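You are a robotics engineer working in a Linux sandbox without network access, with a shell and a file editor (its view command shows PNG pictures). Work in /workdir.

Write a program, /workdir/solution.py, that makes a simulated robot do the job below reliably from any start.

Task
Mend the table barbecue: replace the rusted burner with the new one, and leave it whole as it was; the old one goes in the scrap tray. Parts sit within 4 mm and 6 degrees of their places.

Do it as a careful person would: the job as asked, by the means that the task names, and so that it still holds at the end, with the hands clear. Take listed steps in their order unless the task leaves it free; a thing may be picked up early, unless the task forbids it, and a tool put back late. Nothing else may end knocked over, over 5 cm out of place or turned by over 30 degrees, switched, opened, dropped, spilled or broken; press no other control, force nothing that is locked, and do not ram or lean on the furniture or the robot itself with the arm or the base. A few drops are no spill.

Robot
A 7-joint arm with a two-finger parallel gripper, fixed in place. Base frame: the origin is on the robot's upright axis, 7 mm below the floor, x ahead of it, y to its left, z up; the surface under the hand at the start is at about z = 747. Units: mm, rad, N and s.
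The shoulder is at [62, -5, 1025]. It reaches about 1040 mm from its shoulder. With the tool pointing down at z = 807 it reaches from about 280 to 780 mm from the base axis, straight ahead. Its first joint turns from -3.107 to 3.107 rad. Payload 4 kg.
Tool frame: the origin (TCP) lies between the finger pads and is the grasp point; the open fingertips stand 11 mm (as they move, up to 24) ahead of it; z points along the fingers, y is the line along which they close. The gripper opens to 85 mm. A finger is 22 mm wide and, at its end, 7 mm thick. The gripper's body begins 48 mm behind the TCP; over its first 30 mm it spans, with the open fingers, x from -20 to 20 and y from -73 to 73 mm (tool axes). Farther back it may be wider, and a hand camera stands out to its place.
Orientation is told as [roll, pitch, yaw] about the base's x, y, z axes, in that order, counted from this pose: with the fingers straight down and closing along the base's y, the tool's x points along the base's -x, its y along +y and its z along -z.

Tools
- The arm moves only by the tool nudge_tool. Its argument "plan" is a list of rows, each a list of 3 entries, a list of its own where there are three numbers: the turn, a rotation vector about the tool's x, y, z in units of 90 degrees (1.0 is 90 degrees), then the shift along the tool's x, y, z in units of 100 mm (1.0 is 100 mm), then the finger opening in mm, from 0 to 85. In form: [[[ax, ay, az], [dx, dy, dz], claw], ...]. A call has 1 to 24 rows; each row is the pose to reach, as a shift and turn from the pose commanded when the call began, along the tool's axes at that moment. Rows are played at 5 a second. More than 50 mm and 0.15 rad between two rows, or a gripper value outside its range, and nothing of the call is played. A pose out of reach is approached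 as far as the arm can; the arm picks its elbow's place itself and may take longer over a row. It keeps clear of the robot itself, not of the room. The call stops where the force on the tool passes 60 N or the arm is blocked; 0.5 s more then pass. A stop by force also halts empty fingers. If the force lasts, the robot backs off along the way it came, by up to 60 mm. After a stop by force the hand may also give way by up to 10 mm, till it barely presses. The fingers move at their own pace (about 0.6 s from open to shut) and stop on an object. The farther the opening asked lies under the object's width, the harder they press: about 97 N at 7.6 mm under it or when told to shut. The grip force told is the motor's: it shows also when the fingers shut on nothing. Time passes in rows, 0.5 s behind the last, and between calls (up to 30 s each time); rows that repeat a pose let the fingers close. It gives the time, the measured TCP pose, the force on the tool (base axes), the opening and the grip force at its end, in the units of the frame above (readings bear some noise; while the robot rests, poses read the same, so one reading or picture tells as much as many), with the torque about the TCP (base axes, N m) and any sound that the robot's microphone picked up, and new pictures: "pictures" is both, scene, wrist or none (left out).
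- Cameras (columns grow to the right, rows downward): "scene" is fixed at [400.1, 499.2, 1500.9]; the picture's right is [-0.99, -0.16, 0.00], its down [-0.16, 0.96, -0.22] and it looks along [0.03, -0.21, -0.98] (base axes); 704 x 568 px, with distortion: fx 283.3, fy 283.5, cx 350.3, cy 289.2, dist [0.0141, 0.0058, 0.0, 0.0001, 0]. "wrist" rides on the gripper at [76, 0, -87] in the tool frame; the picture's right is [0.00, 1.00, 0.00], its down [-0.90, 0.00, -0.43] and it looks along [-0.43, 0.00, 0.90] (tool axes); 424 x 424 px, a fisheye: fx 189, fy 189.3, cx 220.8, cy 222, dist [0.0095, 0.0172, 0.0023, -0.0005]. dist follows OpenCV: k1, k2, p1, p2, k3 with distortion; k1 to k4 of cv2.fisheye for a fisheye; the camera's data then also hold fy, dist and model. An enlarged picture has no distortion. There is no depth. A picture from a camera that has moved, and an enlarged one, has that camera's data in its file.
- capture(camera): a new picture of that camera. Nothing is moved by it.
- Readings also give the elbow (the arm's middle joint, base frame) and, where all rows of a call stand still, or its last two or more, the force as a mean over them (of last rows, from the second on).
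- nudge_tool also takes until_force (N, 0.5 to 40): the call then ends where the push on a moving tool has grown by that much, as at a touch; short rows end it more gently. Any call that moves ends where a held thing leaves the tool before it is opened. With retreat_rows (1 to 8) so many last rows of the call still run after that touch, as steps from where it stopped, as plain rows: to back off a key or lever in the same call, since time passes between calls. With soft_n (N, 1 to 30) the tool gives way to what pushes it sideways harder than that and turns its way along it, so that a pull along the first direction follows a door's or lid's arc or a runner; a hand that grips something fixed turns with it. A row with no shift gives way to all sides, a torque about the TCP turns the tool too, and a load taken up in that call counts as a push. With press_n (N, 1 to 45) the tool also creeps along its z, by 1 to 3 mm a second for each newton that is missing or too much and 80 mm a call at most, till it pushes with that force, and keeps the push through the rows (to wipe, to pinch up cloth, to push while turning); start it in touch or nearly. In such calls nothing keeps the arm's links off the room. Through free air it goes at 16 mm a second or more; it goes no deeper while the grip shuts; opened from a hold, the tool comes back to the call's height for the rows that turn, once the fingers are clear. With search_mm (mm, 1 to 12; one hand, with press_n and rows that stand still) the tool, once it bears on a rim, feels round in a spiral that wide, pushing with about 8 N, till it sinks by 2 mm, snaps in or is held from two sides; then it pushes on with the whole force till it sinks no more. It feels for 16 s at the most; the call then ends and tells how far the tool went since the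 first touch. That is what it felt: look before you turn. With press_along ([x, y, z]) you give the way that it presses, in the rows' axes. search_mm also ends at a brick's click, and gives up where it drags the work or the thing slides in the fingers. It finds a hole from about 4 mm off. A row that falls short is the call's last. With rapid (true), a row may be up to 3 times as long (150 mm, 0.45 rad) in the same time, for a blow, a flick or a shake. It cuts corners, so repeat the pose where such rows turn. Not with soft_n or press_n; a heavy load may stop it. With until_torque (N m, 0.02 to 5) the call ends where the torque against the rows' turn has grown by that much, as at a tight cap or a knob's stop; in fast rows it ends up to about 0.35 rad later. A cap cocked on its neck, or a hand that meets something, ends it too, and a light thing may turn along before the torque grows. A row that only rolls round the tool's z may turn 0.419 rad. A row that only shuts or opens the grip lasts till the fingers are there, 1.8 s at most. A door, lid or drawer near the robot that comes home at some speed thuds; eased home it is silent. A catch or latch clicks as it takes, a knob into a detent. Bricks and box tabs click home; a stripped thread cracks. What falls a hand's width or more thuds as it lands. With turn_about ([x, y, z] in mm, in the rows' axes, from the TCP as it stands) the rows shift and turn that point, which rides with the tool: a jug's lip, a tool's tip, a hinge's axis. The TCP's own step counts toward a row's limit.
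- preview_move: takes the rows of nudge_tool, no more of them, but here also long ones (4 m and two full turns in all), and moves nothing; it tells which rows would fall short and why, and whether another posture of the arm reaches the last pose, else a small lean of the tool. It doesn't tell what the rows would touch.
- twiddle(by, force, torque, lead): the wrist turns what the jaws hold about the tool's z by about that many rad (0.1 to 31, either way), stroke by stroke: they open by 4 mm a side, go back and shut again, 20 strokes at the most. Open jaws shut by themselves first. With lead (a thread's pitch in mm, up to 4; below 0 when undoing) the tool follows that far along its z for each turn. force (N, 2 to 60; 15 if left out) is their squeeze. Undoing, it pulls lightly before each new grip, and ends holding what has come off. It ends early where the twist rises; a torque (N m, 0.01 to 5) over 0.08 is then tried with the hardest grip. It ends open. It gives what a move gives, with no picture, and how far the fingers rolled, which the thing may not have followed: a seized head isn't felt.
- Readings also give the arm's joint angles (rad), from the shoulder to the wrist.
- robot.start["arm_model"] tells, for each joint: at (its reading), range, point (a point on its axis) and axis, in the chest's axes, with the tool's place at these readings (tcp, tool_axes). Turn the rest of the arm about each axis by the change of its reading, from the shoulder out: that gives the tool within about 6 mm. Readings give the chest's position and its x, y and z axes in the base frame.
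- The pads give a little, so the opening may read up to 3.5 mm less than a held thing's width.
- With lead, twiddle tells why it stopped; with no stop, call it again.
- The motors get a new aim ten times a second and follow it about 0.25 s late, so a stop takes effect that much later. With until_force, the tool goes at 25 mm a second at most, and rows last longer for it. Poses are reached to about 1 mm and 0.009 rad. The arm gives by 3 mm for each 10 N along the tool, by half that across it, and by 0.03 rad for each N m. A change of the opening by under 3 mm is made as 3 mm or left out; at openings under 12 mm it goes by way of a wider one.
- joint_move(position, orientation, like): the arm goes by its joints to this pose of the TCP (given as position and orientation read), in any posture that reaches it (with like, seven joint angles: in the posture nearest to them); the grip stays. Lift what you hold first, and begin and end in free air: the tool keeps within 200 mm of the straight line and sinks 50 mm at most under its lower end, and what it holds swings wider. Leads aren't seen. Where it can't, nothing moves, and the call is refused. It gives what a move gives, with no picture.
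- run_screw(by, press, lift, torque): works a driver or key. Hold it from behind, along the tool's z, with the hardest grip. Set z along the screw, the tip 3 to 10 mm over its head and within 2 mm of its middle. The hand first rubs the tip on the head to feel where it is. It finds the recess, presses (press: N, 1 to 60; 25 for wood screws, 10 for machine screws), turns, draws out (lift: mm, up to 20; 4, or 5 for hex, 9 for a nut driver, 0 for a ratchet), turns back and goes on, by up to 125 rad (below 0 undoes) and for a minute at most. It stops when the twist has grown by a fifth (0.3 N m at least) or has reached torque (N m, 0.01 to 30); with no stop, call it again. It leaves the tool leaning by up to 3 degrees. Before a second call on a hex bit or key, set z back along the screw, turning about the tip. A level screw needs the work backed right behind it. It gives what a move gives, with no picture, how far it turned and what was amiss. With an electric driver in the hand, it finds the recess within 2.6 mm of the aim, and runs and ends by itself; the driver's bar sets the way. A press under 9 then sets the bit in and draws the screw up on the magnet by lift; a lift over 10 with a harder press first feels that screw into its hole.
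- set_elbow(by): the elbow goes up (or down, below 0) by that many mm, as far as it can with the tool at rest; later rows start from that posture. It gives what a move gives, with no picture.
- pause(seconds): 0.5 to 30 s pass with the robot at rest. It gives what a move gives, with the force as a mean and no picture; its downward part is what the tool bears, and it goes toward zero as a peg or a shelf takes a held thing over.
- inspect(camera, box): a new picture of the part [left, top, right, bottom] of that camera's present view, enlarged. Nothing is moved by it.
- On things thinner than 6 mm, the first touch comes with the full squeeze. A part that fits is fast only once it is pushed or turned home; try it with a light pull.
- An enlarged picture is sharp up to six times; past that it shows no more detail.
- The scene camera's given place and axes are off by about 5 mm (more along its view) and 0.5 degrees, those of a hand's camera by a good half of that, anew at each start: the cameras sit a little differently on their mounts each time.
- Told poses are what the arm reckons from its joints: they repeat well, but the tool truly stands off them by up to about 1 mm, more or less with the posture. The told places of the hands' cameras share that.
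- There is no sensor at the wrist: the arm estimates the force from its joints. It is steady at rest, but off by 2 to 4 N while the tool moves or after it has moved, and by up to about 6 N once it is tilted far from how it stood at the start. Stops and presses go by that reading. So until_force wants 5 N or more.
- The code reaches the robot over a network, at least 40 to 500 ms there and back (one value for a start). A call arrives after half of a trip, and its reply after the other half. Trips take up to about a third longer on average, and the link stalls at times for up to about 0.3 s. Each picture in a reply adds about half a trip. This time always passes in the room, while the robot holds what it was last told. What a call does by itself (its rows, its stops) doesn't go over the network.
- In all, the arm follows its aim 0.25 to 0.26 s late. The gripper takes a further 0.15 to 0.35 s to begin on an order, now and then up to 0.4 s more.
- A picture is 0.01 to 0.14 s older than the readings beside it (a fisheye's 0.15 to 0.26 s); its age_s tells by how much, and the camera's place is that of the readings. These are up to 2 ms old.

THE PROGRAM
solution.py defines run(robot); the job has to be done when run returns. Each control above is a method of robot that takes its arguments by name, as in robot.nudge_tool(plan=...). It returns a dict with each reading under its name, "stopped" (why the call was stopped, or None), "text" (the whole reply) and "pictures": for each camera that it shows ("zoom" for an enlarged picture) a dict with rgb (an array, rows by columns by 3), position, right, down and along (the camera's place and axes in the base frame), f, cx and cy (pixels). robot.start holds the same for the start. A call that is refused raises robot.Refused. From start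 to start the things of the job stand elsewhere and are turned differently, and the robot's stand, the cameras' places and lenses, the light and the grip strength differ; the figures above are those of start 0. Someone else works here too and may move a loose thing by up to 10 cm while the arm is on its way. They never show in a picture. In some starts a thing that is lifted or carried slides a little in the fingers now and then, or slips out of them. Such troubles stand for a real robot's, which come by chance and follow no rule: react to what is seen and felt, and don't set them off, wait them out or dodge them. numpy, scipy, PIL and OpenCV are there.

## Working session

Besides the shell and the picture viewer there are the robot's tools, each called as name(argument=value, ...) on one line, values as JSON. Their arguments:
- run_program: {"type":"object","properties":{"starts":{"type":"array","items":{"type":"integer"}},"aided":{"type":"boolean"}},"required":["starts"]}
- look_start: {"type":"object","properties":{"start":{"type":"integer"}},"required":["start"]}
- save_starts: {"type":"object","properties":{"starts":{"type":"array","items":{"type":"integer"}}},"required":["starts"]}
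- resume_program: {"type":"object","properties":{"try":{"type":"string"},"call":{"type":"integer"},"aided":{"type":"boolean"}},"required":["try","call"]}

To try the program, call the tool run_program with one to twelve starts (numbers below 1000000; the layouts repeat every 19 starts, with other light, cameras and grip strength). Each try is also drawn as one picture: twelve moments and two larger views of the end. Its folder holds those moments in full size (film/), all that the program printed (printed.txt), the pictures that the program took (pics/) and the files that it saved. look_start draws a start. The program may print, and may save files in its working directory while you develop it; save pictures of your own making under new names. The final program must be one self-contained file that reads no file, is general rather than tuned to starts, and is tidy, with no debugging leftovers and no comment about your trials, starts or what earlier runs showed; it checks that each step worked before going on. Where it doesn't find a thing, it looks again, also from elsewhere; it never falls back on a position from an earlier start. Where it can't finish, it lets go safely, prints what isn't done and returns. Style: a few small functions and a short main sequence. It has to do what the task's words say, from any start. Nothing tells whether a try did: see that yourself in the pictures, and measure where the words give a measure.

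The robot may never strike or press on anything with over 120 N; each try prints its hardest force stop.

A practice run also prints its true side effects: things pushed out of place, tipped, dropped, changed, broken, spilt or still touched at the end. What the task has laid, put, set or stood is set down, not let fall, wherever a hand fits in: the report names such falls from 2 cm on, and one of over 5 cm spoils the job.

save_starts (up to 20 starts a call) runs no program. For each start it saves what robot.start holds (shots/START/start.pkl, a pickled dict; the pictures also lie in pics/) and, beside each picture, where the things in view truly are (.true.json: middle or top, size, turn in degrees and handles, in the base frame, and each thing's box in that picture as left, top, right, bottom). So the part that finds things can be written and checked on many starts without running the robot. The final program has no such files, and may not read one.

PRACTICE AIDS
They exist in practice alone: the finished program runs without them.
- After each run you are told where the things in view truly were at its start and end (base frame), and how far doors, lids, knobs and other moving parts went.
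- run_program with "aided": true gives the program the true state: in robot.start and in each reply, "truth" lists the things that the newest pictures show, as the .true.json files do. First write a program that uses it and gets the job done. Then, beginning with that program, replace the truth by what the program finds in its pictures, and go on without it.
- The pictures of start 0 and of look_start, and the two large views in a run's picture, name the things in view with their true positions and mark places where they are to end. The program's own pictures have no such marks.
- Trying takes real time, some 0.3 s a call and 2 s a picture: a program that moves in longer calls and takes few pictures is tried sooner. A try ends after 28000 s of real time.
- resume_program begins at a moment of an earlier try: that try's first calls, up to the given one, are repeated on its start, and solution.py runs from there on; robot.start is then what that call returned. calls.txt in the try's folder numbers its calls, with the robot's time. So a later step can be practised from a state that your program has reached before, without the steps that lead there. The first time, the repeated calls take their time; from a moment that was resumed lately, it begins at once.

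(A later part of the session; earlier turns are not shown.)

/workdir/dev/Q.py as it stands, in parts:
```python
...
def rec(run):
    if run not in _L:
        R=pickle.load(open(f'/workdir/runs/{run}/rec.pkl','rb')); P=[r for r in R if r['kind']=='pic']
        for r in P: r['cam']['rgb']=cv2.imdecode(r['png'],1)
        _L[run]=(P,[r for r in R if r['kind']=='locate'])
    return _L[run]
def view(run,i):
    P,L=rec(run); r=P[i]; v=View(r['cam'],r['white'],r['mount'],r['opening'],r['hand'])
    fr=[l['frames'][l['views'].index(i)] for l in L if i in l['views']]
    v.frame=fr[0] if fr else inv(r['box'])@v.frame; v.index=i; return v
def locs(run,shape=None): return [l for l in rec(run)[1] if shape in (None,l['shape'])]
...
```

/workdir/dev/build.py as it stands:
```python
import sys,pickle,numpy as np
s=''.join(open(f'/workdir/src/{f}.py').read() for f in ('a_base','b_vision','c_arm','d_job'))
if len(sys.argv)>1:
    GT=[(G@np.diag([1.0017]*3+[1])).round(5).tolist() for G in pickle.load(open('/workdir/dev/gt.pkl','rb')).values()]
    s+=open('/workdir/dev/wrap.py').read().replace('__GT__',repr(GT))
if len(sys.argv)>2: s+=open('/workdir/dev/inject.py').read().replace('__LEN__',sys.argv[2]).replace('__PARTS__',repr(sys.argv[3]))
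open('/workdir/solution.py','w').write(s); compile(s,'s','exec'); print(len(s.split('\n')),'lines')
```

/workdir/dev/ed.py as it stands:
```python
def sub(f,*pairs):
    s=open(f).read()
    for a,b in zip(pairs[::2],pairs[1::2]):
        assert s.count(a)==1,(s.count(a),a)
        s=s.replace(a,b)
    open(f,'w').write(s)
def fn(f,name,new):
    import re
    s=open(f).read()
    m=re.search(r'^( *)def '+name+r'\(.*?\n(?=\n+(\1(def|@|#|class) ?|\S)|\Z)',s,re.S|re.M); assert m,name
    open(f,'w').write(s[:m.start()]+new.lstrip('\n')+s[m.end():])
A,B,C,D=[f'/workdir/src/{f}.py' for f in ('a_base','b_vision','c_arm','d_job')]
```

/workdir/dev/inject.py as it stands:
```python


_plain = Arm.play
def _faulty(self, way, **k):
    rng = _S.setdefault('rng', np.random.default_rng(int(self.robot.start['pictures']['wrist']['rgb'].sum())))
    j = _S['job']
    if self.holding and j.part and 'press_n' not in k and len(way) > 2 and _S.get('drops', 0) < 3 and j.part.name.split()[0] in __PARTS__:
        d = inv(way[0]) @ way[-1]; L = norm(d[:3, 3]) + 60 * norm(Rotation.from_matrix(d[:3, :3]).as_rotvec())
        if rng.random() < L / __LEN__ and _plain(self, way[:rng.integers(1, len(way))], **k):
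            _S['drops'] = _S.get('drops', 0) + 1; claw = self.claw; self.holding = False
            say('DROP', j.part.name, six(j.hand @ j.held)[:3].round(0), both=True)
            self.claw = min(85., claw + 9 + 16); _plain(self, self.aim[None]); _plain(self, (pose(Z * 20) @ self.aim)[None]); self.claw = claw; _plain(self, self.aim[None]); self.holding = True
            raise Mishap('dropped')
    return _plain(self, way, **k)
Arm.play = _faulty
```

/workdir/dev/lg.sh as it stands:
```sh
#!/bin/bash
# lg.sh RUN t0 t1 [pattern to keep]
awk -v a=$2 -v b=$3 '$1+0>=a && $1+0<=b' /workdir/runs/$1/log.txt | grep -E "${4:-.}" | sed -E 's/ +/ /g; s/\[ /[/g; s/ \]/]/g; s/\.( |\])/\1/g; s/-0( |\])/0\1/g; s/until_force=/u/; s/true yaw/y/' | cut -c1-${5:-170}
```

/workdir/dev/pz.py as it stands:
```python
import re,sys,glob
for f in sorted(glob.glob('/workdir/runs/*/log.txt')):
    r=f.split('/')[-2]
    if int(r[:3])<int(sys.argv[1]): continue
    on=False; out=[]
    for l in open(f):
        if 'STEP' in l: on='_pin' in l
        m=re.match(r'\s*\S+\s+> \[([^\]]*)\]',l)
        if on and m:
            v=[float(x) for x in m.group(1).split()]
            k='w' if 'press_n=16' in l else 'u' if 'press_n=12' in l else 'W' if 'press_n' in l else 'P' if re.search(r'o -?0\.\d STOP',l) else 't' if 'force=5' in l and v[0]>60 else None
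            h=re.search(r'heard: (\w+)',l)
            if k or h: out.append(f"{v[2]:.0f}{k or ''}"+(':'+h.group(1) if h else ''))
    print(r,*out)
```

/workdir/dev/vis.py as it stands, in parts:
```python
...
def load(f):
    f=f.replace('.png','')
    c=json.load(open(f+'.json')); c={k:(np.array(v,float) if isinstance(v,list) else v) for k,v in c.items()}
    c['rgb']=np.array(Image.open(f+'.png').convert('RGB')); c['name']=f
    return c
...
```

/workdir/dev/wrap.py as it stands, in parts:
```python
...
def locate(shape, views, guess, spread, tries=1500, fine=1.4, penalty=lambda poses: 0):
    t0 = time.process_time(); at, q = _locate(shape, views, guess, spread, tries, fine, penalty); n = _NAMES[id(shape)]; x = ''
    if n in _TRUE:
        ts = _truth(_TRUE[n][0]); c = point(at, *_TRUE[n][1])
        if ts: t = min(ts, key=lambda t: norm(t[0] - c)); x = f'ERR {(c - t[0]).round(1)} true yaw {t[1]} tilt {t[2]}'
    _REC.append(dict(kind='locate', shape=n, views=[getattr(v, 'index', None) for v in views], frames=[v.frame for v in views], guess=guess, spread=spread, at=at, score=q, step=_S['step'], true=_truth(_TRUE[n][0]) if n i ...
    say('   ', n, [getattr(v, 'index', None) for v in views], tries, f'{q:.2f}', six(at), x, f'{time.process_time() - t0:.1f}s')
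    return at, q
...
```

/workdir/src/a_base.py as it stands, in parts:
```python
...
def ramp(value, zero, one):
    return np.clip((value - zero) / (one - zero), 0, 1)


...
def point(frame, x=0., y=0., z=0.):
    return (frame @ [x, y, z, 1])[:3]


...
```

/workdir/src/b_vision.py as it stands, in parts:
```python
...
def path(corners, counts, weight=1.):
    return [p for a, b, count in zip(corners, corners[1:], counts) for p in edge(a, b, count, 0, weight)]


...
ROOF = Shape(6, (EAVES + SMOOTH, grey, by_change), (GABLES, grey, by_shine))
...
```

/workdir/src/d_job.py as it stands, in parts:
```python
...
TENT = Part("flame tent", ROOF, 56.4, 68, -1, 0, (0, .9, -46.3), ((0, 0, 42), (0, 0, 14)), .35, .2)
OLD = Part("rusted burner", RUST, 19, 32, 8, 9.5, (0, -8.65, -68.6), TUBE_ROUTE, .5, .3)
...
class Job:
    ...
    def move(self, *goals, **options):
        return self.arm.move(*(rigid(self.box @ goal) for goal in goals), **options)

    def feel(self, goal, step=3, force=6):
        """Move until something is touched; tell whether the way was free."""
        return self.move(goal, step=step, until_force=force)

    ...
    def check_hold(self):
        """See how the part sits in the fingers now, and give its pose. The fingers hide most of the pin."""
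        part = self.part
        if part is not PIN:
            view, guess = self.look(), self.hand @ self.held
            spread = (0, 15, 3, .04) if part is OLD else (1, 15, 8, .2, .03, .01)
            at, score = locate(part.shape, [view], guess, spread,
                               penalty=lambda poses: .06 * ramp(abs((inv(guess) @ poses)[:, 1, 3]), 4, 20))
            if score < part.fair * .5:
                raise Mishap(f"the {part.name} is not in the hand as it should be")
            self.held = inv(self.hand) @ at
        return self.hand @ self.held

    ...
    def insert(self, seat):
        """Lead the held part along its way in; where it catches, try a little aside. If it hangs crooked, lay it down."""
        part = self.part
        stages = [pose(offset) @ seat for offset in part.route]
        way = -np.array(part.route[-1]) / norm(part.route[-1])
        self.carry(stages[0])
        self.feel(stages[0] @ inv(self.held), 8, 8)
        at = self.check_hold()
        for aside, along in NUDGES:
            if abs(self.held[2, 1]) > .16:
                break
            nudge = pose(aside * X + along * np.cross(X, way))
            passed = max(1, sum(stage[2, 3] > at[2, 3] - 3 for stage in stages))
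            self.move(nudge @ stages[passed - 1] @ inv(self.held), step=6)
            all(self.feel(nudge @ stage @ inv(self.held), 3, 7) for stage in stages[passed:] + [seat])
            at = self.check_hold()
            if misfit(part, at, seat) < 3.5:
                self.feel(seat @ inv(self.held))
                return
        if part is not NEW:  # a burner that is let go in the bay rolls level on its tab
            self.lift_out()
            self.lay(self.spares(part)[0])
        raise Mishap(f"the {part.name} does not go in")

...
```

```bash
cd /workdir; python3 dev/pz.py 46; for r in runs/046_*; do echo $r $(grep -o ' g[0-9]* ' $r/log.txt | sort | uniq -c | sort -rn | head -1); done; dev/lg.sh 046_start89 300 465 '>|STEP|MISHAP|released|ROOF' 170 | grep -E "press_n|STOP|STEP|ROOF|released|MISH"
```

```text
046_start101 49u:pop -23t -40t:snap -43w
046_start102 -34u 11u:pop -20t -24t -24t -35w -36w -37w -42W:snap
046_start103 53u:pop -20t -33t -39w:snap
046_start104 38u:pop -22t -29t -44w:snap
046_start105 37u:pop -21t -33t -43w:snap
046_start87 57u:pop -19t -32t -42w:snap
046_start89 49u:pop -18t -23t -32w -33w -33w -37W:snap
046_start98 39u:pop -23t -29t -43w:snap
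runs/046_start101 38 g21
runs/046_start102 15 g74
runs/046_start103 26 g60
runs/046_start104 29 g33
runs/046_start105 39 g47
runs/046_start87 36 g16
runs/046_start89 54 g45
runs/046_start98 23 g18
 307.5 > [97.6 76.5 -18 44.8 -0.2 -0.1] F [0 -2 2] M [0.3 0 0.1] o 12.9 g46 STOP u5 
 311.2 > [89.8 75.5 -22.9 45.3 0.4 -0.2] F [-1 -2 2] M [0.2 -0.1 0.1] o 12.9 g46 STOP u5 
 316.2 > [89.1 76.1 -32.2 46 0 0.3] F [1 -7 15] M [0.5 0 0.2] o 12.9 g46 press_n=16 
 321.2 > [89.2 76.8 -32.7 46.1 0.2 0.2] F [1 -6 16] M [0.2 0.1 0.2] o 12.9 g46 press_n=16 
 326.2 > [89.1 77.2 -32.7 46 0.2 0.1] F [2 -4 16] M [0.2 0.1 0.3] o 12.9 g46 press_n=16 
 331.2 > [88.9 76.6 -36.7 46.9 0 -0.1] F [1 -8 22] M [0.4 0 0] o 12.9 g46 press_n=22 heard: snap 
 334.9 released
 334.9 STEP fit_pin 2
 351.5 > [89.4 93 -15.1 0.4 0.2 0.1] F [1 -1 1] M [0.1 0 0.1] o 0.0 g44 STOP u12 
 351.5 STEP fit flame tent 1
 357.9 ROOF [33, 34] 3000 0.31 [-91.7 -2.9 5.3 -0.5 -0.4 31.3] ERR [-0.7 0.6 1] y 30.9 tilt 0 0.4s
 357.9 ROOF [33, 34] 20000 0.31 [-91.4 -3.3 5.5 -0.1 -0.1 31.3] ERR [-0.3 0.1 1.3] y 30.9 tilt 0 0.8s
 357.9 ROOF [33, 34] 30000 0.31 [-91.4 -3.4 5.6 -0.1 -0.1 31.3] ERR [-0.3 0 1.4] y 30.9 tilt 0 1.0s
 357.9 ROOF [33, 34] 20000 0.31 [-91.7 -2.7 5.1 -0.3 -2.1 31.2] ERR [-1 0.6 0.9] y 30.9 tilt 0 0.8s
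 368.6 ROOF [35] 1500 0.20 [-91.7 -4 4.4 -1.2 0.1 31.1] ERR [0.2 0.2 0.1] y 30.9 tilt 0 0.2s
 374.0 ROOF [36] 1500 0.21 [89.4 1.4 18.5 1.6 0.1 0.5] ERR [0.5 0.6 -1.9] y -0.1 tilt 1 0.2s
 376.0 ROOF [37] 1500 0.24 [89.3 0 -4 1.3 0.1 -0.1] ERR [0.4 -0.7 -1.9] y -0.1 tilt 1 0.2s
 381.5 > [88.6 4.4 -15.7 -0.7 0.1 -0.2] F [0 -1 2] M [0.3 -0.1 0] o 52.5 g45 STOP u7 
 381.5 ROOF [38] 1500 0.22 [89.4 12.4 -39.6 1.5 0.4 0.2] ERR [1 9.3 -1] y -0.1 tilt 0 0.2s
 384.4 > [90.3 -0.6 -9.1 -3.1 -0.5 0.2] F [1 0 0] M [0.1 0.1 0] o 52.5 g45 STOP u7 
 384.4 ROOF [39] 1500 0.23 [90.9 11.8 -33.8 -1.3 -0.2 0.1] ERR [0.7 14.8 -0.5] y -0.1 tilt 3 0.2s
 387.3 > [90.8 -0.8 -8.6 -1.5 -0.4 0.3] F [0 1 -1] M [0 0 0] o 52.5 g45 STOP u7 
 387.3 ROOF [40] 1500 0.24 [91.2 11.3 -33.5 -0.8 0 0.2] ERR [1 14.1 -1.3] y -0.1 tilt 1 0.2s
 390.3 > [90.8 -1.6 -5.2 -0.4 -0.2 0.1] F [1 -1 -1] M [0.3 0.2 0] o 52.5 g45 STOP u7 
 390.3 ROOF [41] 1500 0.25 [90.7 7.4 -29.6 1.7 0.1 0.1] ERR [-0.2 10.6 -0.6] y -0.1 tilt 0 0.2s
 392.9 > [90.9 -0.8 -8.2 -1.7 -0.2 0.2] F [1 -2 0] M [0.2 0.1 0] o 52.5 g45 STOP u7 
 392.9 ROOF [42] 1500 0.24 [91.3 10.9 -33.2 -0.4 0.1 0.2] ERR [0.4 14.5 -0.9] y -0.1 tilt 1 0.2s
 395.7 > [90.3 -1.1 -7 -1 -0.1 0.2] F [1 -1 0] M [0.3 0.2 0.1] o 52.5 g45 STOP u7 
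 395.7 ROOF [43] 1500 0.25 [91 10.8 -32.5 -0.6 0.3 0.3] ERR [0.2 14.5 -1.4] y -0.1 tilt 1 0.2s
 399.1 > [90.6 -0.9 -14.5 -0.2 -0.2 -0.1] F [0 1 0] M [0 0 0] o 52.5 g45 STOP u7 
 399.1 ROOF [44] 1500 0.24 [90.9 12.4 -38.6 1.2 0.1 0] ERR [0 15.7 0.1] y -0.1 tilt 0 0.2s
 402.0 > [92.5 -4.9 -7 -0.3 -0.1 -0.5] F [0 -1 -1] M [0.3 -0.1 0] o 52.5 g46 STOP u7 
 402.0 ROOF [45] 1500 0.24 [91.5 8 -32.3 -0.2 0.3 0.1] ERR [-0.7 14.7 -1.2] y -1.1 tilt 0 0.2s
 410.0 ROOF [46] 1500 0.20 [-92.4 0.3 20.1 1.8 0.5 31.3] ERR [-6.7 9.9 0.9] y 29.9 tilt 1 0.2s
 413.3 > [-90.6 -7.4 31.3 -1.2 -0.8 31.7] F [1 -1 1] M [0.2 0.1 0] o 52.5 g45 STOP u5 
 416.5 released
 416.5 MISHAP fit flame tent : the flame tent does not go in
 418.1 STEP fit flame tent 2
 423.8 ROOF [47, 48] 3000 0.32 [-88.1 -9.7 5 0.4 0.1 31.3] ERR [-1 0.1 0.7] y 30.9 tilt 0 0.4s
 423.8 ROOF [47, 48] 20000 0.32 [-88 -10 5.5 0.6 0.2 31.4] ERR [-0.8 -0.3 1.3] y 30.9 tilt 0 0.8s
 423.8 ROOF [47, 48] 30000 0.32 [-88 -10 5.5 0.5 0.2 31.4] ERR [-0.8 -0.3 1.3] y 30.9 tilt 0 1.0s
 423.8 ROOF [47, 48] 20000 0.33 [-88.3 -9.2 4.7 0.2 -1.1 31.2] ERR [-1.4 0.5 0.4] y 30.9 tilt 0 0.8s
 434.9 ROOF [49] 1500 0.21 [-87.6 -10 4.2 1.4 0.9 31.2] ERR [0.6 0.2 0] y 30.9 tilt 0 0.2s
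 440.1 ROOF [50] 1500 0.20 [89.3 0.3 21.2 -0.3 -0.2 0.2] ERR [-0.3 2.3 -0.2] y -1.1 tilt 2 0.2s
 442.0 ROOF [51] 1500 0.24 [89.4 0.2 -5.4 1.3 0 -0.1] ERR [-1.7 1.9 -1] y -1.1 tilt 1 0.2s
 446.8 > [88.6 3.1 -10.7 -1.9 -0.4 -0.2] F [0 -1 0] M [0.1 -0.1 0] o 52.8 g45 STOP u7 
 446.8 ROOF [52] 1500 0.22 [89.4 10.1 -34.2 0.8 0 0] ERR [-1 11.1 -0.9] y -1.1 tilt 2 0.2s
 449.5 > [90.9 -2.2 -11.7 -2.4 -0.4 -0.1] F [1 2 -1] M [0.2 0.2 -0.1] o 52.8 g45 STOP u7 
 449.5 ROOF [53] 1500 0.23 [91.3 -2.8 -37.4 -1.8 -0.1 0.1] ERR [0 4.9 -2] y -1.1 tilt 3 0.2s
 452.5 ROOF [54] 1500 0.25 [89.5 3.1 -47.3 -0.3 0 -0.2] ERR [-0.7 5.9 -3.3] y -1.1 tilt 1 0.2s
 456.9 released
 456.9 STEP fit flame tent 3
 462.2 ROOF [55, 56] 3000 0.39 [89.4 0.6 -45.3 -0.5 0.5 -0.5] ERR [-0.6 4.9 0.9] y -2.1 tilt 0 0.4s
 462.2 STEP fit grate 1
```

```bash
cd /workdir; cat > dev/ins.py <<'EOF'
import re,sys,glob
for f in sorted(glob.glob('/workdir/runs/*/log.txt')):
    r=f.split('/')[-2]
    if int(r[:3])<int(sys.argv[1]): continue
    step=''; out={}
    for l in open(f):
        if 'STEP' in l: step=' '.join(l.split()[2:-1])
        m=re.match(r'\s*\S+\s+> \[([^\]]*)\]',l)
        if m and 'STOP until_force=7' in l:
            v=[float(x) for x in m.group(1).split()]
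            out.setdefault(step,[]).append(f'({v[0]:.0f},{v[1]:.0f},{v[2]:.0f}|{v[3]:.0f})')
    if out: print(r,'L',int(r.split('start')[1])%19,{k:' '.join(v) for k,v in out.items()})
EOF
python3 dev/ins.py 33
```

```text
033_start57 L 0 {'fit grate': '(90,1,10|0)'}
033_start59 L 2 {'fit flame tent': '(88,0,-18|-1)'}
034_start71 L 14 {'fit flame tent': '(90,4,-20|-1)', 'fit grate': '(90,0,7|1)'}
037_start74 L 17 {'fit new burner': '(91,8,-46|-3) (91,8,-46|-3) (93,9,-40|-1) (93,10,-39|-1) (95,8,-39|-0) (90,9,-47|0)'}
038_start82 L 6 {'fit flame tent': '(89,5,4|-1)'}
039_start88 L 12 {'fit flame tent': '(88,4,-18|-3)'}
039_start90 L 14 {'fit grate': '(90,0,15|-2) (91,-0,20|1) (90,0,8|4)'}
039_start91 L 15 {'fit flame tent': '(90,-6,-12|2) (89,-0,-16|2) (92,-6,-14|2)', 'fit grate': '(91,1,4|-0)'}
039_start92 L 16 {'fit flame tent': '(88,7,10|-1)'}
039_start93 L 17 {'fit grate': '(90,1,16|-0)'}
039_start94 L 18 {'fit flame tent': '(90,0,-14|-0) (90,1,-14|-0) (89,1,-12|-2)'}
040_start96 L 1 {'fit flame tent': '(90,3,-9|-1)'}
040_start99 L 4 {'fit flame tent': '(91,1,-15|0) (89,2,-15|-2) (90,2,-16|-2)'}
046_start101 L 6 {'fit grate': '(90,0,10|1)'}
046_start103 L 8 {'fit grate': '(90,-1,12|1)'}
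046_start105 L 10 {'fit grate': '(90,0,12|1)'}
046_start89 L 13 {'fit flame tent': '(89,4,-16|-1) (90,-1,-9|-3) (91,-1,-9|-2) (91,-2,-5|-0) (91,-1,-8|-2) (90,-1,-7|-1) (91,-1,-14|-0) (92,-5,-7|-0) (89,3,-11|-2) (91,-2,-12|-2)'}
```

```bash
cd /workdir; dev/lg.sh 046_start89 368 391 '.' 170; python3 dev/Q.py "046_start89:37,38,39,40" 4 1
```

```text
 368.6 > [-91.7 -2.4 28.6 -0.5 0 31.2] F [0 0 1] M [0.2 -0.1 0.1] o 52.5 g45 
 368.6 ROOF [35] 1500 0.20 [-91.7 -4 4.4 -1.2 0.1 31.1] ERR [0.2 0.2 0.1] y 30.9 tilt 0 0.2s
 371.5 > [88.5 0.8 45.2 0.5 -0.2 31.3] F [1 -1 0] M [0.2 0.1 0.1] o 52.5 g45 
 374.0 > [89.8 2.9 44.8 0.5 -0.1 0.3] F [-1 -1 -1] M [0.3 -0.1 0] o 52.5 g45 
 374.0 ROOF [36] 1500 0.21 [89.4 1.4 18.5 1.6 0.1 0.5] ERR [0.5 0.6 -1.9] y -0.1 tilt 1 0.2s
 376.0 > [89.1 2.7 21.4 -0.7 -0.2 0.2] F [1 -1 0] M [0.1 0.1 0] o 52.5 g45 u8 
 376.0 ROOF [37] 1500 0.24 [89.3 0 -4 1.3 0.1 -0.1] ERR [0.4 -0.7 -1.9] y -0.1 tilt 1 0.2s
 377.2 > [89.5 3.7 22 -2 -0.2 -0.1] F [1 -1 -2] M [0.2 0.1 0] o 52.5 g45 
 379.6 > [89.6 3.9 -7.5 -2 -0.3 -0.1] F [1 -1 0] M [0.3 0.1 -0.1] o 52.5 g45 u7 
 381.5 > [88.6 4.4 -15.7 -0.7 0.1 -0.2] F [0 -1 2] M [0.3 -0.1 0] o 52.5 g45 STOP u7 
 381.5 ROOF [38] 1500 0.22 [89.4 12.4 -39.6 1.5 0.4 0.2] ERR [1 9.3 -1] y -0.1 tilt 0 0.2s
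 383.0 > [90.1 -0.5 -8 -2.2 -0.4 0.2] F [-1 7 -4] M [0.7 0.2 0.2] o 52.5 g45 SHORT [1.161, 0.878, 0.002, 1.131, -0.007, 1.171, -0.284]
 384.4 > [90.3 -0.6 -9.1 -3.1 -0.5 0.2] F [1 0 0] M [0.1 0.1 0] o 52.5 g45 STOP u7 
 384.4 ROOF [39] 1500 0.23 [90.9 11.8 -33.8 -1.3 -0.2 0.1] ERR [0.7 14.8 -0.5] y -0.1 tilt 3 0.2s
 385.8 > [90.4 -1.2 -5.2 -0.9 -0.3 0.3] F [0 15 -1] M [0.3 0.1 0.1] o 52.5 g44 SHORT [1.164, 0.857, 0.003, 1.166, -0.002, 1.134, -0.29]
 387.3 > [90.8 -0.8 -8.6 -1.5 -0.4 0.3] F [0 1 -1] M [0 0 0] o 52.5 g45 STOP u7 
 387.3 ROOF [40] 1500 0.24 [91.2 11.3 -33.5 -0.8 0 0.2] ERR [1 14.1 -1.3] y -0.1 tilt 1 0.2s
 388.9 > [90.8 -1.8 -3.6 0.7 -0.1 0.1] F [0 17 -1] M [0.4 0.2 0.1] o 52.5 g45 SHORT [1.166, 0.834, 0.003, 1.208, 0.003, 1.087, -0.297]
 390.3 > [90.8 -1.6 -5.2 -0.4 -0.2 0.1] F [1 -1 -1] M [0.3 0.2 0] o 52.5 g45 STOP u7 
 390.3 ROOF [41] 1500 0.25 [90.7 7.4 -29.6 1.7 0.1 0.1] ERR [-0.2 10.6 -0.6] y -0.1 tilt 0 0.2s
```

View /workdir/pics/a.png

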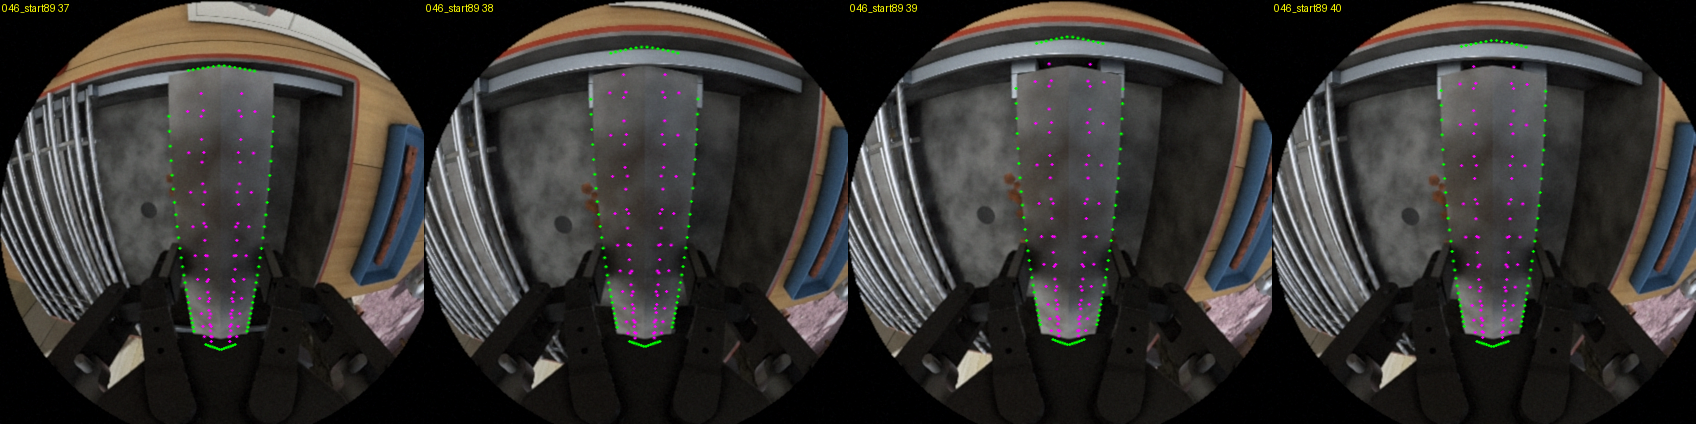

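```bash
cd /workdir; cat dev/Q.py; cat dev/bias.py; ls dev
```

```text
import sys,time,pickle,json,glob,os; sys.path.insert(0,'/workdir/dev')
for f in ('a_base','b_vision','c_arm','d_job'): exec(open(f'/workdir/src/{f}.py').read())
from rec import mont
np.set_printoptions(linewidth=200,suppress=True,precision=2)
_L={}
def rec(run):
    if run not in _L:
        R=pickle.load(open(f'/workdir/runs/{run}/rec.pkl','rb')); P=[r for r in R if r['kind']=='pic']
        for r in P: r['cam']['rgb']=cv2.imdecode(r['png'],1)
        _L[run]=(P,[r for r in R if r['kind']=='locate'])
    return _L[run]
def view(run,i):
    P,L=rec(run); r=P[i]; v=View(r['cam'],r['white'],r['mount'],r['opening'],r['hand'])
    fr=[l['frames'][l['views'].index(i)] for l in L if i in l['views']]
    v.frame=fr[0] if fr else inv(r['box'])@v.frame; v.index=i; return v
def locs(run,shape=None): return [l for l in rec(run)[1] if shape in (None,l['shape'])]
def six(A):
    A=rigid(A); return np.r_[A[:3,3],np.degrees(Rotation.from_matrix(A[:3,:3]).as_rotvec())].round(1)
def draw(part,view,T,col=(0,255,0),im=None,k=1):
    im=cv2.resize(np.uint8(np.clip(view.rgb,0,255)),None,fx=k,fy=k,interpolation=cv2.INTER_CUBIC) if im is None else im
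    if T is None: return im
    p=part.probes; P=p[:,:3]@T[:3,:3].T+T[:3,3]; D=p[:,3:6]@T[:3,:3].T; n=np.cross(P-view.frame[:3,3],D); n/=norm(n,axis=1)[:,None]; P=P+n*p[:,6:7]*norm(T[:3,0])
    for u,v,w in zip(*view.project(P),p[:,7]): cv2.circle(im,(int(((u+.5)*k-.5)*16),int(((v+.5)*k-.5)*16)),14,col if w>0 else (255,0,255),-1,cv2.LINE_AA,4)
    return im
def crop(im,v,T,k,half):
    u,w=v.project(point(T)[None]); u=int(np.clip(u[0]*k,half,im.shape[1]-half)); w=int(np.clip(w[0]*k,half,im.shape[0]-half)); return im[w-half:w+half,u-half:u+half]
if __name__=='__main__':
    # Q.py "run:i,j run:k" cols zoom [crop half]
    ims=[];Ls=[]; k=float(sys.argv[3])
    for item in sys.argv[1].split():
        run,ids=item.split(':')
        for i in map(int,ids.split(',')):
            v=view(run,i); ls=[l for l in locs(run) if i in l['views']]; l=max(ls,key=lambda l:l['score']) if ls else None
            im=draw(globals()[l['shape']] if l else None,v,l['at'] if l else None,k=k)
            if len(sys.argv)>4 and l: im=crop(im,v,l['at'],k,int(sys.argv[4]))
            ims.append(im); Ls.append(f'{run} {i}')
    mont(ims,Ls,int(sys.argv[2]),1)
from Q import *
import collections
out=collections.defaultdict(list); OFF={'GRID':(0,0,-4.2),'ROOF':(0,0,11),'PEG':(0,-9,0)}
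for d in sorted(glob.glob('/workdir/runs/*/rec.pkl')):
    run=d.split('/')[-2]
    if int(run[:3])<int(sys.argv[1]): continue
    last={}
    for l in [r for r in pickle.load(open(d,'rb')) if r['kind']=='locate']:
        k=(l['shape'],tuple(l['views']))
        if k not in last or l['score']>last[k]['score']+.04: last[k]=l
    for (sh,vs),l in last.items():
        if not l['true'] or sh=='BOWL': continue
        c=point(l['at'],*OFF.get(sh,(0,0,0))); t=min(l['true'],key=lambda t:norm(t[0]-c))
        if norm(t[0]-c)>9 or t[2] not in (0,1,2,90): continue
        out[sh,len(vs),l['step'][:4],'left' if c[0]<-182 else 'stack' if c[0]<0 else 'table' if c[0]>182 else 'bay',int(round(c[2]/25)*25)].append(c-t[0])
for k,v in sorted(out.items()):
    if len(v)>4: print(*k,len(v),np.mean(v,0).round(1),np.std(v,0).round(1),abs(np.array(v)).max(0).round(1))
P.py
Q.py
_e.py
aided.py
aided2.py
aided3.py
bias.py
build.py
cal.pkl
ed.py
ev.py
exp.py
gt.pkl
gt.py
head.py
inject.py
ins.py
lay.py
lg.sh
lib0.py
lib1.py
m1.py
m2.py
meas.py
mont.py
pin.py
pz.py
q10.json
rec.py
sc.py
slides.py
t.py
t10.py
t2.py
t3.py
t4.py
t5.py
t6.py
t7.py
t8.py
t9.py
vis.py
wrap.py
```

```bash
cd /workdir/dev; cat > outl.py <<'EOF'
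from Q import *
import collections
out=collections.defaultdict(list); OFF={'GRID':(0,0,-4.2),'ROOF':(0,0,11),'PEG':(0,-9,0)}
for d in sorted(glob.glob('/workdir/runs/*/rec.pkl')):
    run=d.split('/')[-2]
    if int(run[:3])<int(sys.argv[1]) or run[:3] in ('035','036','037','041','042','043','044','045') or run in('040_start87','039_start87'): continue
    last={}
    for l in [r for r in pickle.load(open(d,'rb')) if r['kind']=='locate']:
        k=(l['shape'],tuple(l['views']))
        if k not in last or l['score']>last[k]['score']+.04: last[k]=l
    for (sh,vs),l in last.items():
        if not l['true'] or sh=='BOWL': continue
        c=point(l['at'],*OFF.get(sh,(0,0,0))); t=min(l['true'],key=lambda t:norm(t[0]-c))
        out[sh,len(vs),l['step'][:4],'left' if c[0]<-182 else 'stack' if c[0]<0 else 'table' if c[0]>182 else 'bay',int(round(c[2]/25)*25)].append((c-t[0],run,vs,l['score']))
for k,v in sorted(out.items()):
    e=np.array([x[0] for x in v]); bad=[(x[1][2:3]+x[1][9:],x[2][0],x[0].round().astype(int).tolist()) for x in v if norm(x[0])>5.5]
    print(*k,len(v),np.median(e,0).round(1),(1.48*np.median(abs(e-np.median(e,0)),0)).round(1),*bad[:5],len(bad) or '')
EOF
python3 outl.py 33
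```

```text
GRID 1 fit  bay -25 53 [-0.4 -0.3  0.4] [0.5 0.5 0.5] 
GRID 1 fit  bay 0 58 [-0.8 -0.5  0.3] [0.7 0.4 0.8] 
GRID 1 fit  bay 25 50 [ 0.  -0.1  0.9] [0.8 0.7 1.2] 
GRID 1 fit  stack 0 51 [ 0.2 -0.7  0.7] [0.6 0.7 0.6] 
GRID 1 take bay -25 53 [-0.1 -0.4  0.4] [0.5 0.4 0.5] 
GRID 1 take stack 25 52 [ 0.5 -0.3  0.5] [1.  0.5 1.2] 
GRID 2 fit  bay -25 50 [-0.1 -0.1  1.1] [0.5 0.5 0.4] 
GRID 2 fit  stack 0 52 [ 0.2 -0.2  1.1] [0.6 0.5 0.4] 
GRID 2 take bay -25 53 [-0.  -0.1  0.9] [0.3 0.3 0.4] 
PEG 2 draw left -125 4 [-1.5  0.5  0. ] [0.6 0.5 0.5] 
PEG 2 fit_ left -125 81 [-1.7  0.1 -0.6] [1.2 0.7 1.6] ('358', 31, [-2, -1, 7]) 1
PEG 2 fit_ stack 0 2 [113.8   2.4 122.9] [ 0.1 29.5  0.1] ('884', 36, [114, 22, 123]) ('884', 38, [114, -18, 123]) 2
ROOF 1 fit  bay -25 101 [-0.3  1.4 -2. ] [0.7 1.6 0.9] ('689', 38, [1, 9, -1]) ('689', 39, [1, 15, 0]) ('689', 40, [1, 14, -1]) ('689', 41, [0, 11, -1]) ('689', 42, [0, 14, -1]) 10
ROOF 1 fit  bay 0 53 [-0.1 -0.4 -2.2] [0.5 1.1 1. ] 
ROOF 1 fit  bay 25 51 [-0.3  0.  -1.9] [0.6 0.8 0.7] 
ROOF 1 fit  stack 0 1 [-0.6  1.  -2.2] [0. 0. 0.] 
ROOF 1 fit  stack 25 51 [-0.2 -0.2 -0.6] [1.2 2.  1.1] ('880', 36, [-5, 6, 0]) ('883', 41, [-4, 5, -1]) ('689', 46, [-7, 10, 1]) 3
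ROOF 1 take bay -50 11 [-0.4  1.8 -2.8] [0.4 0.3 0.4] 
ROOF 1 take bay -25 42 [ 0.1  1.3 -1.3] [0.7 1.  0.7] 
ROOF 1 take stack 25 52 [-0.7  0.6 -1.3] [1.3 1.6 1.4] ('359', 13, [-1, 5, -2]) ('361', 13, [-3, 5, -1]) ('876', 13, [-1, 5, -2]) ('994', 13, [-4, 4, 0]) ('095', 13, [-2, 6, -2]) 5
ROOF 2 fit  bay -25 50 [0.1 0.7 0.3] [0.4 0.7 0.6] 
ROOF 2 fit  stack 25 51 [-0.2  0.1  0.5] [0.7 1.  0.8] 
ROOF 2 take bay -25 53 [0.3 0.8 0.5] [0.3 0.3 0.8] 
RUST 1 scra bay -75 52 [ 0.1  0.7 -0.5] [0.7 1.  1.1] 
RUST 1 scra table -100 1 [-0.   2.6 -2.2] [0. 0. 0.] 
RUST 1 scra table 25 53 [ 1.2  0.3 -0.9] [1.  1.6 1. ] ('881', 19, [-1, 7, -2]) ('993', 24, [3, -7, 0]) 2
RUST 2 scra bay -75 52 [ 0.2 -0.1 -0.2] [0.5 0.9 1. ] 
RUST 2 scra table -125 52 [ 0.9  1.2 -2.9] [1.  1.6 1.6] ('357', 23, [2, 1, -5]) ('365', 21, [-1, 3, -8]) ('366', 22, [-1, 2, -8]) ('880', 21, [-2, 4, -5]) ('883', 21, [0, 5, -9]) 8
RUST 2 scra table -100 1 [ 1.1  2.2 -0.3] [0. 0. 0.] 
STEEL 1 fit  bay -75 51 [-0.5  0.6 -0.4] [0.4 0.8 0.4] 
STEEL 1 fit  bay -25 51 [-0.4  0.7 -0.2] [0.6 0.7 0.3] 
STEEL 1 fit  bay 25 51 [-0.   0.6  0.2] [0.9 0.8 0.4] 
STEEL 1 fit  table -125 82 [ 0.9  0.2 -0.7] [0.9 0.9 0.4] 
STEEL 2 fit  bay -75 53 [-0.3  0.8  0.2] [0.6 0.6 0.6] ('474', 33, [-119, -78, 55]) ('474', 103, [-115, -106, 33]) 2
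STEEL 2 fit  bay -50 1 [-119.7  -78.    56.9] [0. 0. 0.] ('474', 117, [-120, -78, 57]) 1
STEEL 2 fit  table -125 157 [0.5 0.2 0.7] [0.9 0.9 0.9] ('474', 35, [2, -41, 0]) ('474', 49, [1, -34, -1]) ('474', 63, [5, -62, 1]) ('474', 77, [1, -40, -1]) ('474', 91, [2, -62, 0]) 11
STEEL 2 fit  table -75 6 [-6.6 14.4 33.3] [ 1.8 17.5  0.3] ('474', 47, [-8, 38, 33]) ('474', 61, [-3, -26, 33]) ('474', 75, [-6, 14, 33]) ('474', 89, [-7, 13, 33]) ('474', 131, [-6, 15, 34]) 6
```

```bash
cd /workdir/dev && cat > /tmp/e3.py <<'EOF'
import sys; sys.path.insert(0,'/workdir/dev')
from ed import *
sub(D,'''            spread = (0, 15, 3, .04) if part is OLD else (1, 15, 8, .2, .03, .01)
            at, score = locate(part.shape, [view], guess, spread,
                               penalty=lambda poses: .06 * ramp(abs((inv(guess) @ poses)[:, 1, 3]), 4, 20))
''','''            slide = 4 if part is TENT and guess[2, 3] < -15 else 15  # down there, a ledge looks like the tent's end
            spread = (0, slide, 3, .04) if part is OLD else (1, slide, 8, .2, .03, .01)
            at, score = locate(part.shape, [view], guess, spread, penalty=lambda poses: ramp(
                abs((inv(guess) @ poses)[:, 1, 3]) / slide, .25, 1.3) * .9 / slide)
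''',
'''            self.move(nudge @ stages[passed - 1] @ inv(self.held), step=6)
''','''            self.feel(nudge @ stages[passed - 1] @ inv(self.held), 5, 9)
''')
EOF
python3 /tmp/e3.py; cat > /tmp/t.py <<'EOF'
import sys; sys.path.insert(0,'/workdir/dev')
from Q import *
for run in ('046_start89','039_start91','040_start99','039_start94','039_start88'):
  for l in locs(run,'ROOF'):
    if len(l['views'])==1 and l['guess'][2,3]<-15 and l['step'].startswith('fit'):
        guess=l['guess']; slide=4
        at,s=locate(ROOF,[view(run,l['views'][0])],guess,(1,slide,8,.2,.03,.01),penalty=lambda poses: ramp(abs((inv(guess) @ poses)[:, 1, 3]) / slide, .25, 1.3) * .9 / slide)
        t=min(l['true'],key=lambda t:abs(t[0][0]-90))[0]
        print(run,l['views'],'guess',(point(guess,z=11)-t).round(1),'old',(point(l['at'],z=11)-t).round(1),'new',(point(at,z=11)-t).round(1),round(s,2))
EOF
python3 /tmp/t.py
```

```text
046_start89 [38] guess [ 1.4 -0.5 -2.4] old [ 1.   9.3 -1. ] new [ 1.1 -1.1 -3. ] 0.21
046_start89 [39] guess [ 0.6  8.8 -0. ] old [ 0.7 14.8 -0.5] new [-0.6  9.1  3.9] 0.2
046_start89 [40] guess [ 1.  15.  -0.8] old [ 1.  14.1 -1.3] new [ 1.  14.3 -1.2] 0.24
046_start89 [41] guess [-0.4 14.8 -0.8] old [-0.2 10.6 -0.6] new [-0.  14.  -1.8] 0.24
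046_start89 [42] guess [ 0.6 10.5 -0.6] old [ 0.4 14.5 -0.9] new [ 0.5 11.3  0.9] 0.21
046_start89 [43] guess [-0.  14.8 -0.7] old [ 0.2 14.5 -1.4] new [ 0.2 14.5 -1.4] 0.25
046_start89 [44] guess [ 0.1 13.9 -1.1] old [ 0.  15.7  0.1] new [ 0.1 14.6  0.2] 0.23
046_start89 [45] guess [-0.3 16.3  0. ] old [-0.7 14.7 -1.2] new [-0.6 15.8 -1.3] 0.23
046_start89 [52] guess [-0.7  1.9 -2.6] old [-1.  11.1 -0.9] new [-0.9  1.3 -2.7] 0.21
046_start89 [53] guess [ 0.3 11.5  0.2] old [-0.   4.9 -2. ] new [ 1.8 12.5 -4.3] 0.16
046_start89 [54] guess [-1.3  5.6 -2.7] old [-0.7  5.9 -3.3] new [-0.7  5.8 -3.3] 0.25
039_start91 [43] guess [-0.2  0.2 -0.8] old [ 0.   3.6 -1.4] new [-0.2 -0.9 -1. ] 0.21
039_start91 [44] guess [-0.7  4.1 -0.7] old [ 0.2  0.2 -1.5] new [-0.3  3.7 -1.6] 0.21
039_start91 [45] guess [ 0.5 -0.4 -2. ] old [-0.4 -0.5 -1.4] new [-0.4 -0.4 -1.4] 0.2
039_start91 [46] guess [ 0.7 -0.1 -1.4] old [ 0.5  4.  -2. ] new [ 0.3 -0.3 -1.2] 0.22
039_start91 [47] guess [-0.5  4.2 -2.3] old [-0.2  0.3 -2.2] new [-0.2  4.1 -2.2] 0.22
039_start91 [48] guess [-0.1  0.3 -1.4] old [-0.1  3.9 -1.5] new [-0.5  1.3 -1.1] 0.22
039_start91 [49] guess [ 0.6  3.7 -1.6] old [ 0.3  3.6 -1.8] new [ 0.3  3.6 -1.8] 0.23
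040_start99 [38] guess [-1.1 -1.9 -2.4] old [-0.5 -2.2 -1.9] new [-0.5 -2.2 -1.9] 0.2
040_start99 [39] guess [-1.  -2.3 -2. ] old [-1.  -1.2 -3.6] new [-1.2 -1.9 -3.2] 0.21
040_start99 [40] guess [ 0.1 -0.6 -3.3] old [ 0.1 -1.4 -3. ] new [ 0.1 -1.4 -3. ] 0.21
040_start99 [41] guess [-0.6 -2.2 -2.4] old [-0.6  0.5 -2. ] new [-0.6 -1.9 -1.6] 0.22
040_start99 [42] guess [-0.9  0.8 -2.7] old [-0.8  0.3 -2.7] new [-0.8  0.4 -2.7] 0.23
040_start99 [43] guess [-2.3  0.6 -3. ] old [-2.2  1.2 -2.4] new [-2.2  1.2 -2.4] 0.23
040_start99 [44] guess [-0.5  1.4 -1.8] old [-0.7 -0.9 -2.7] new [-0.6  0.6 -3.3] 0.2
040_start99 [45] guess [ 1.2 -1.4 -2.8] old [ 0.9  0.9 -2.4] new [ 0.9 -1.7 -1.9] 0.23
039_start94 [44] guess [ 0.1 -1.5 -1.9] old [ 0.1 -1.3 -2.4] new [ 0.1 -1.3 -2.4] 0.24
039_start94 [45] guess [-0.2 -1.2 -2.4] old [-0.  -1.6 -1.9] new [-0.1 -1.6 -1.9] 0.24
039_start94 [46] guess [ 0.  -2.1 -2.1] old [-0.1 -0.7 -2.7] new [-0.1 -1.1 -2.5] 0.24
039_start94 [47] guess [-0.  -1.1 -3.4] old [-0.8  0.7 -2.7] new [-0.7 -1.3 -2.9] 0.24
039_start88 [43] guess [-1.1 -0.1 -2.4] old [-0.7  0.2 -1.8] new [-0.8  0.2 -1.8] 0.22
039_start88 [44] guess [-0.7  0.4 -2.4] old [-0.3  1.  -2.2] new [-0.3  1.  -2.2] 0.23
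039_start88 [45] guess [-0.3  1.3 -2.6] old [-0.5  0.9 -1.7] new [-0.5  0.9 -1.7] 0.22
039_start88 [46] guess [-0.4  0.5 -0.8] old [-0.5  2.9 -2.5] new [-0.3  0.4 -0.4] 0.23
```

```bash
cd /workdir; ls runs/046_start89; grep -l "slipped out" runs/03[3-9]*/log.txt runs/04[06]*/log.txt | tr '\n' ' '; python3 dev/build.py dev
```

```text
calls.txt
film
film.png
log.txt
pics
printed.txt
rec.pkl
solution.py
runs/033_start57/log.txt runs/033_start60/log.txt runs/033_start64/log.txt runs/034_start71/log.txt runs/034_start72/log.txt runs/034_start74/log.txt runs/038_start79/log.txt runs/038_start84/log.txt runs/039_start87/log.txt runs/039_start93/log.txt runs/040_start87/log.txt runs/040_start96/log.txt runs/040_start97/log.txt 1148 lines
```

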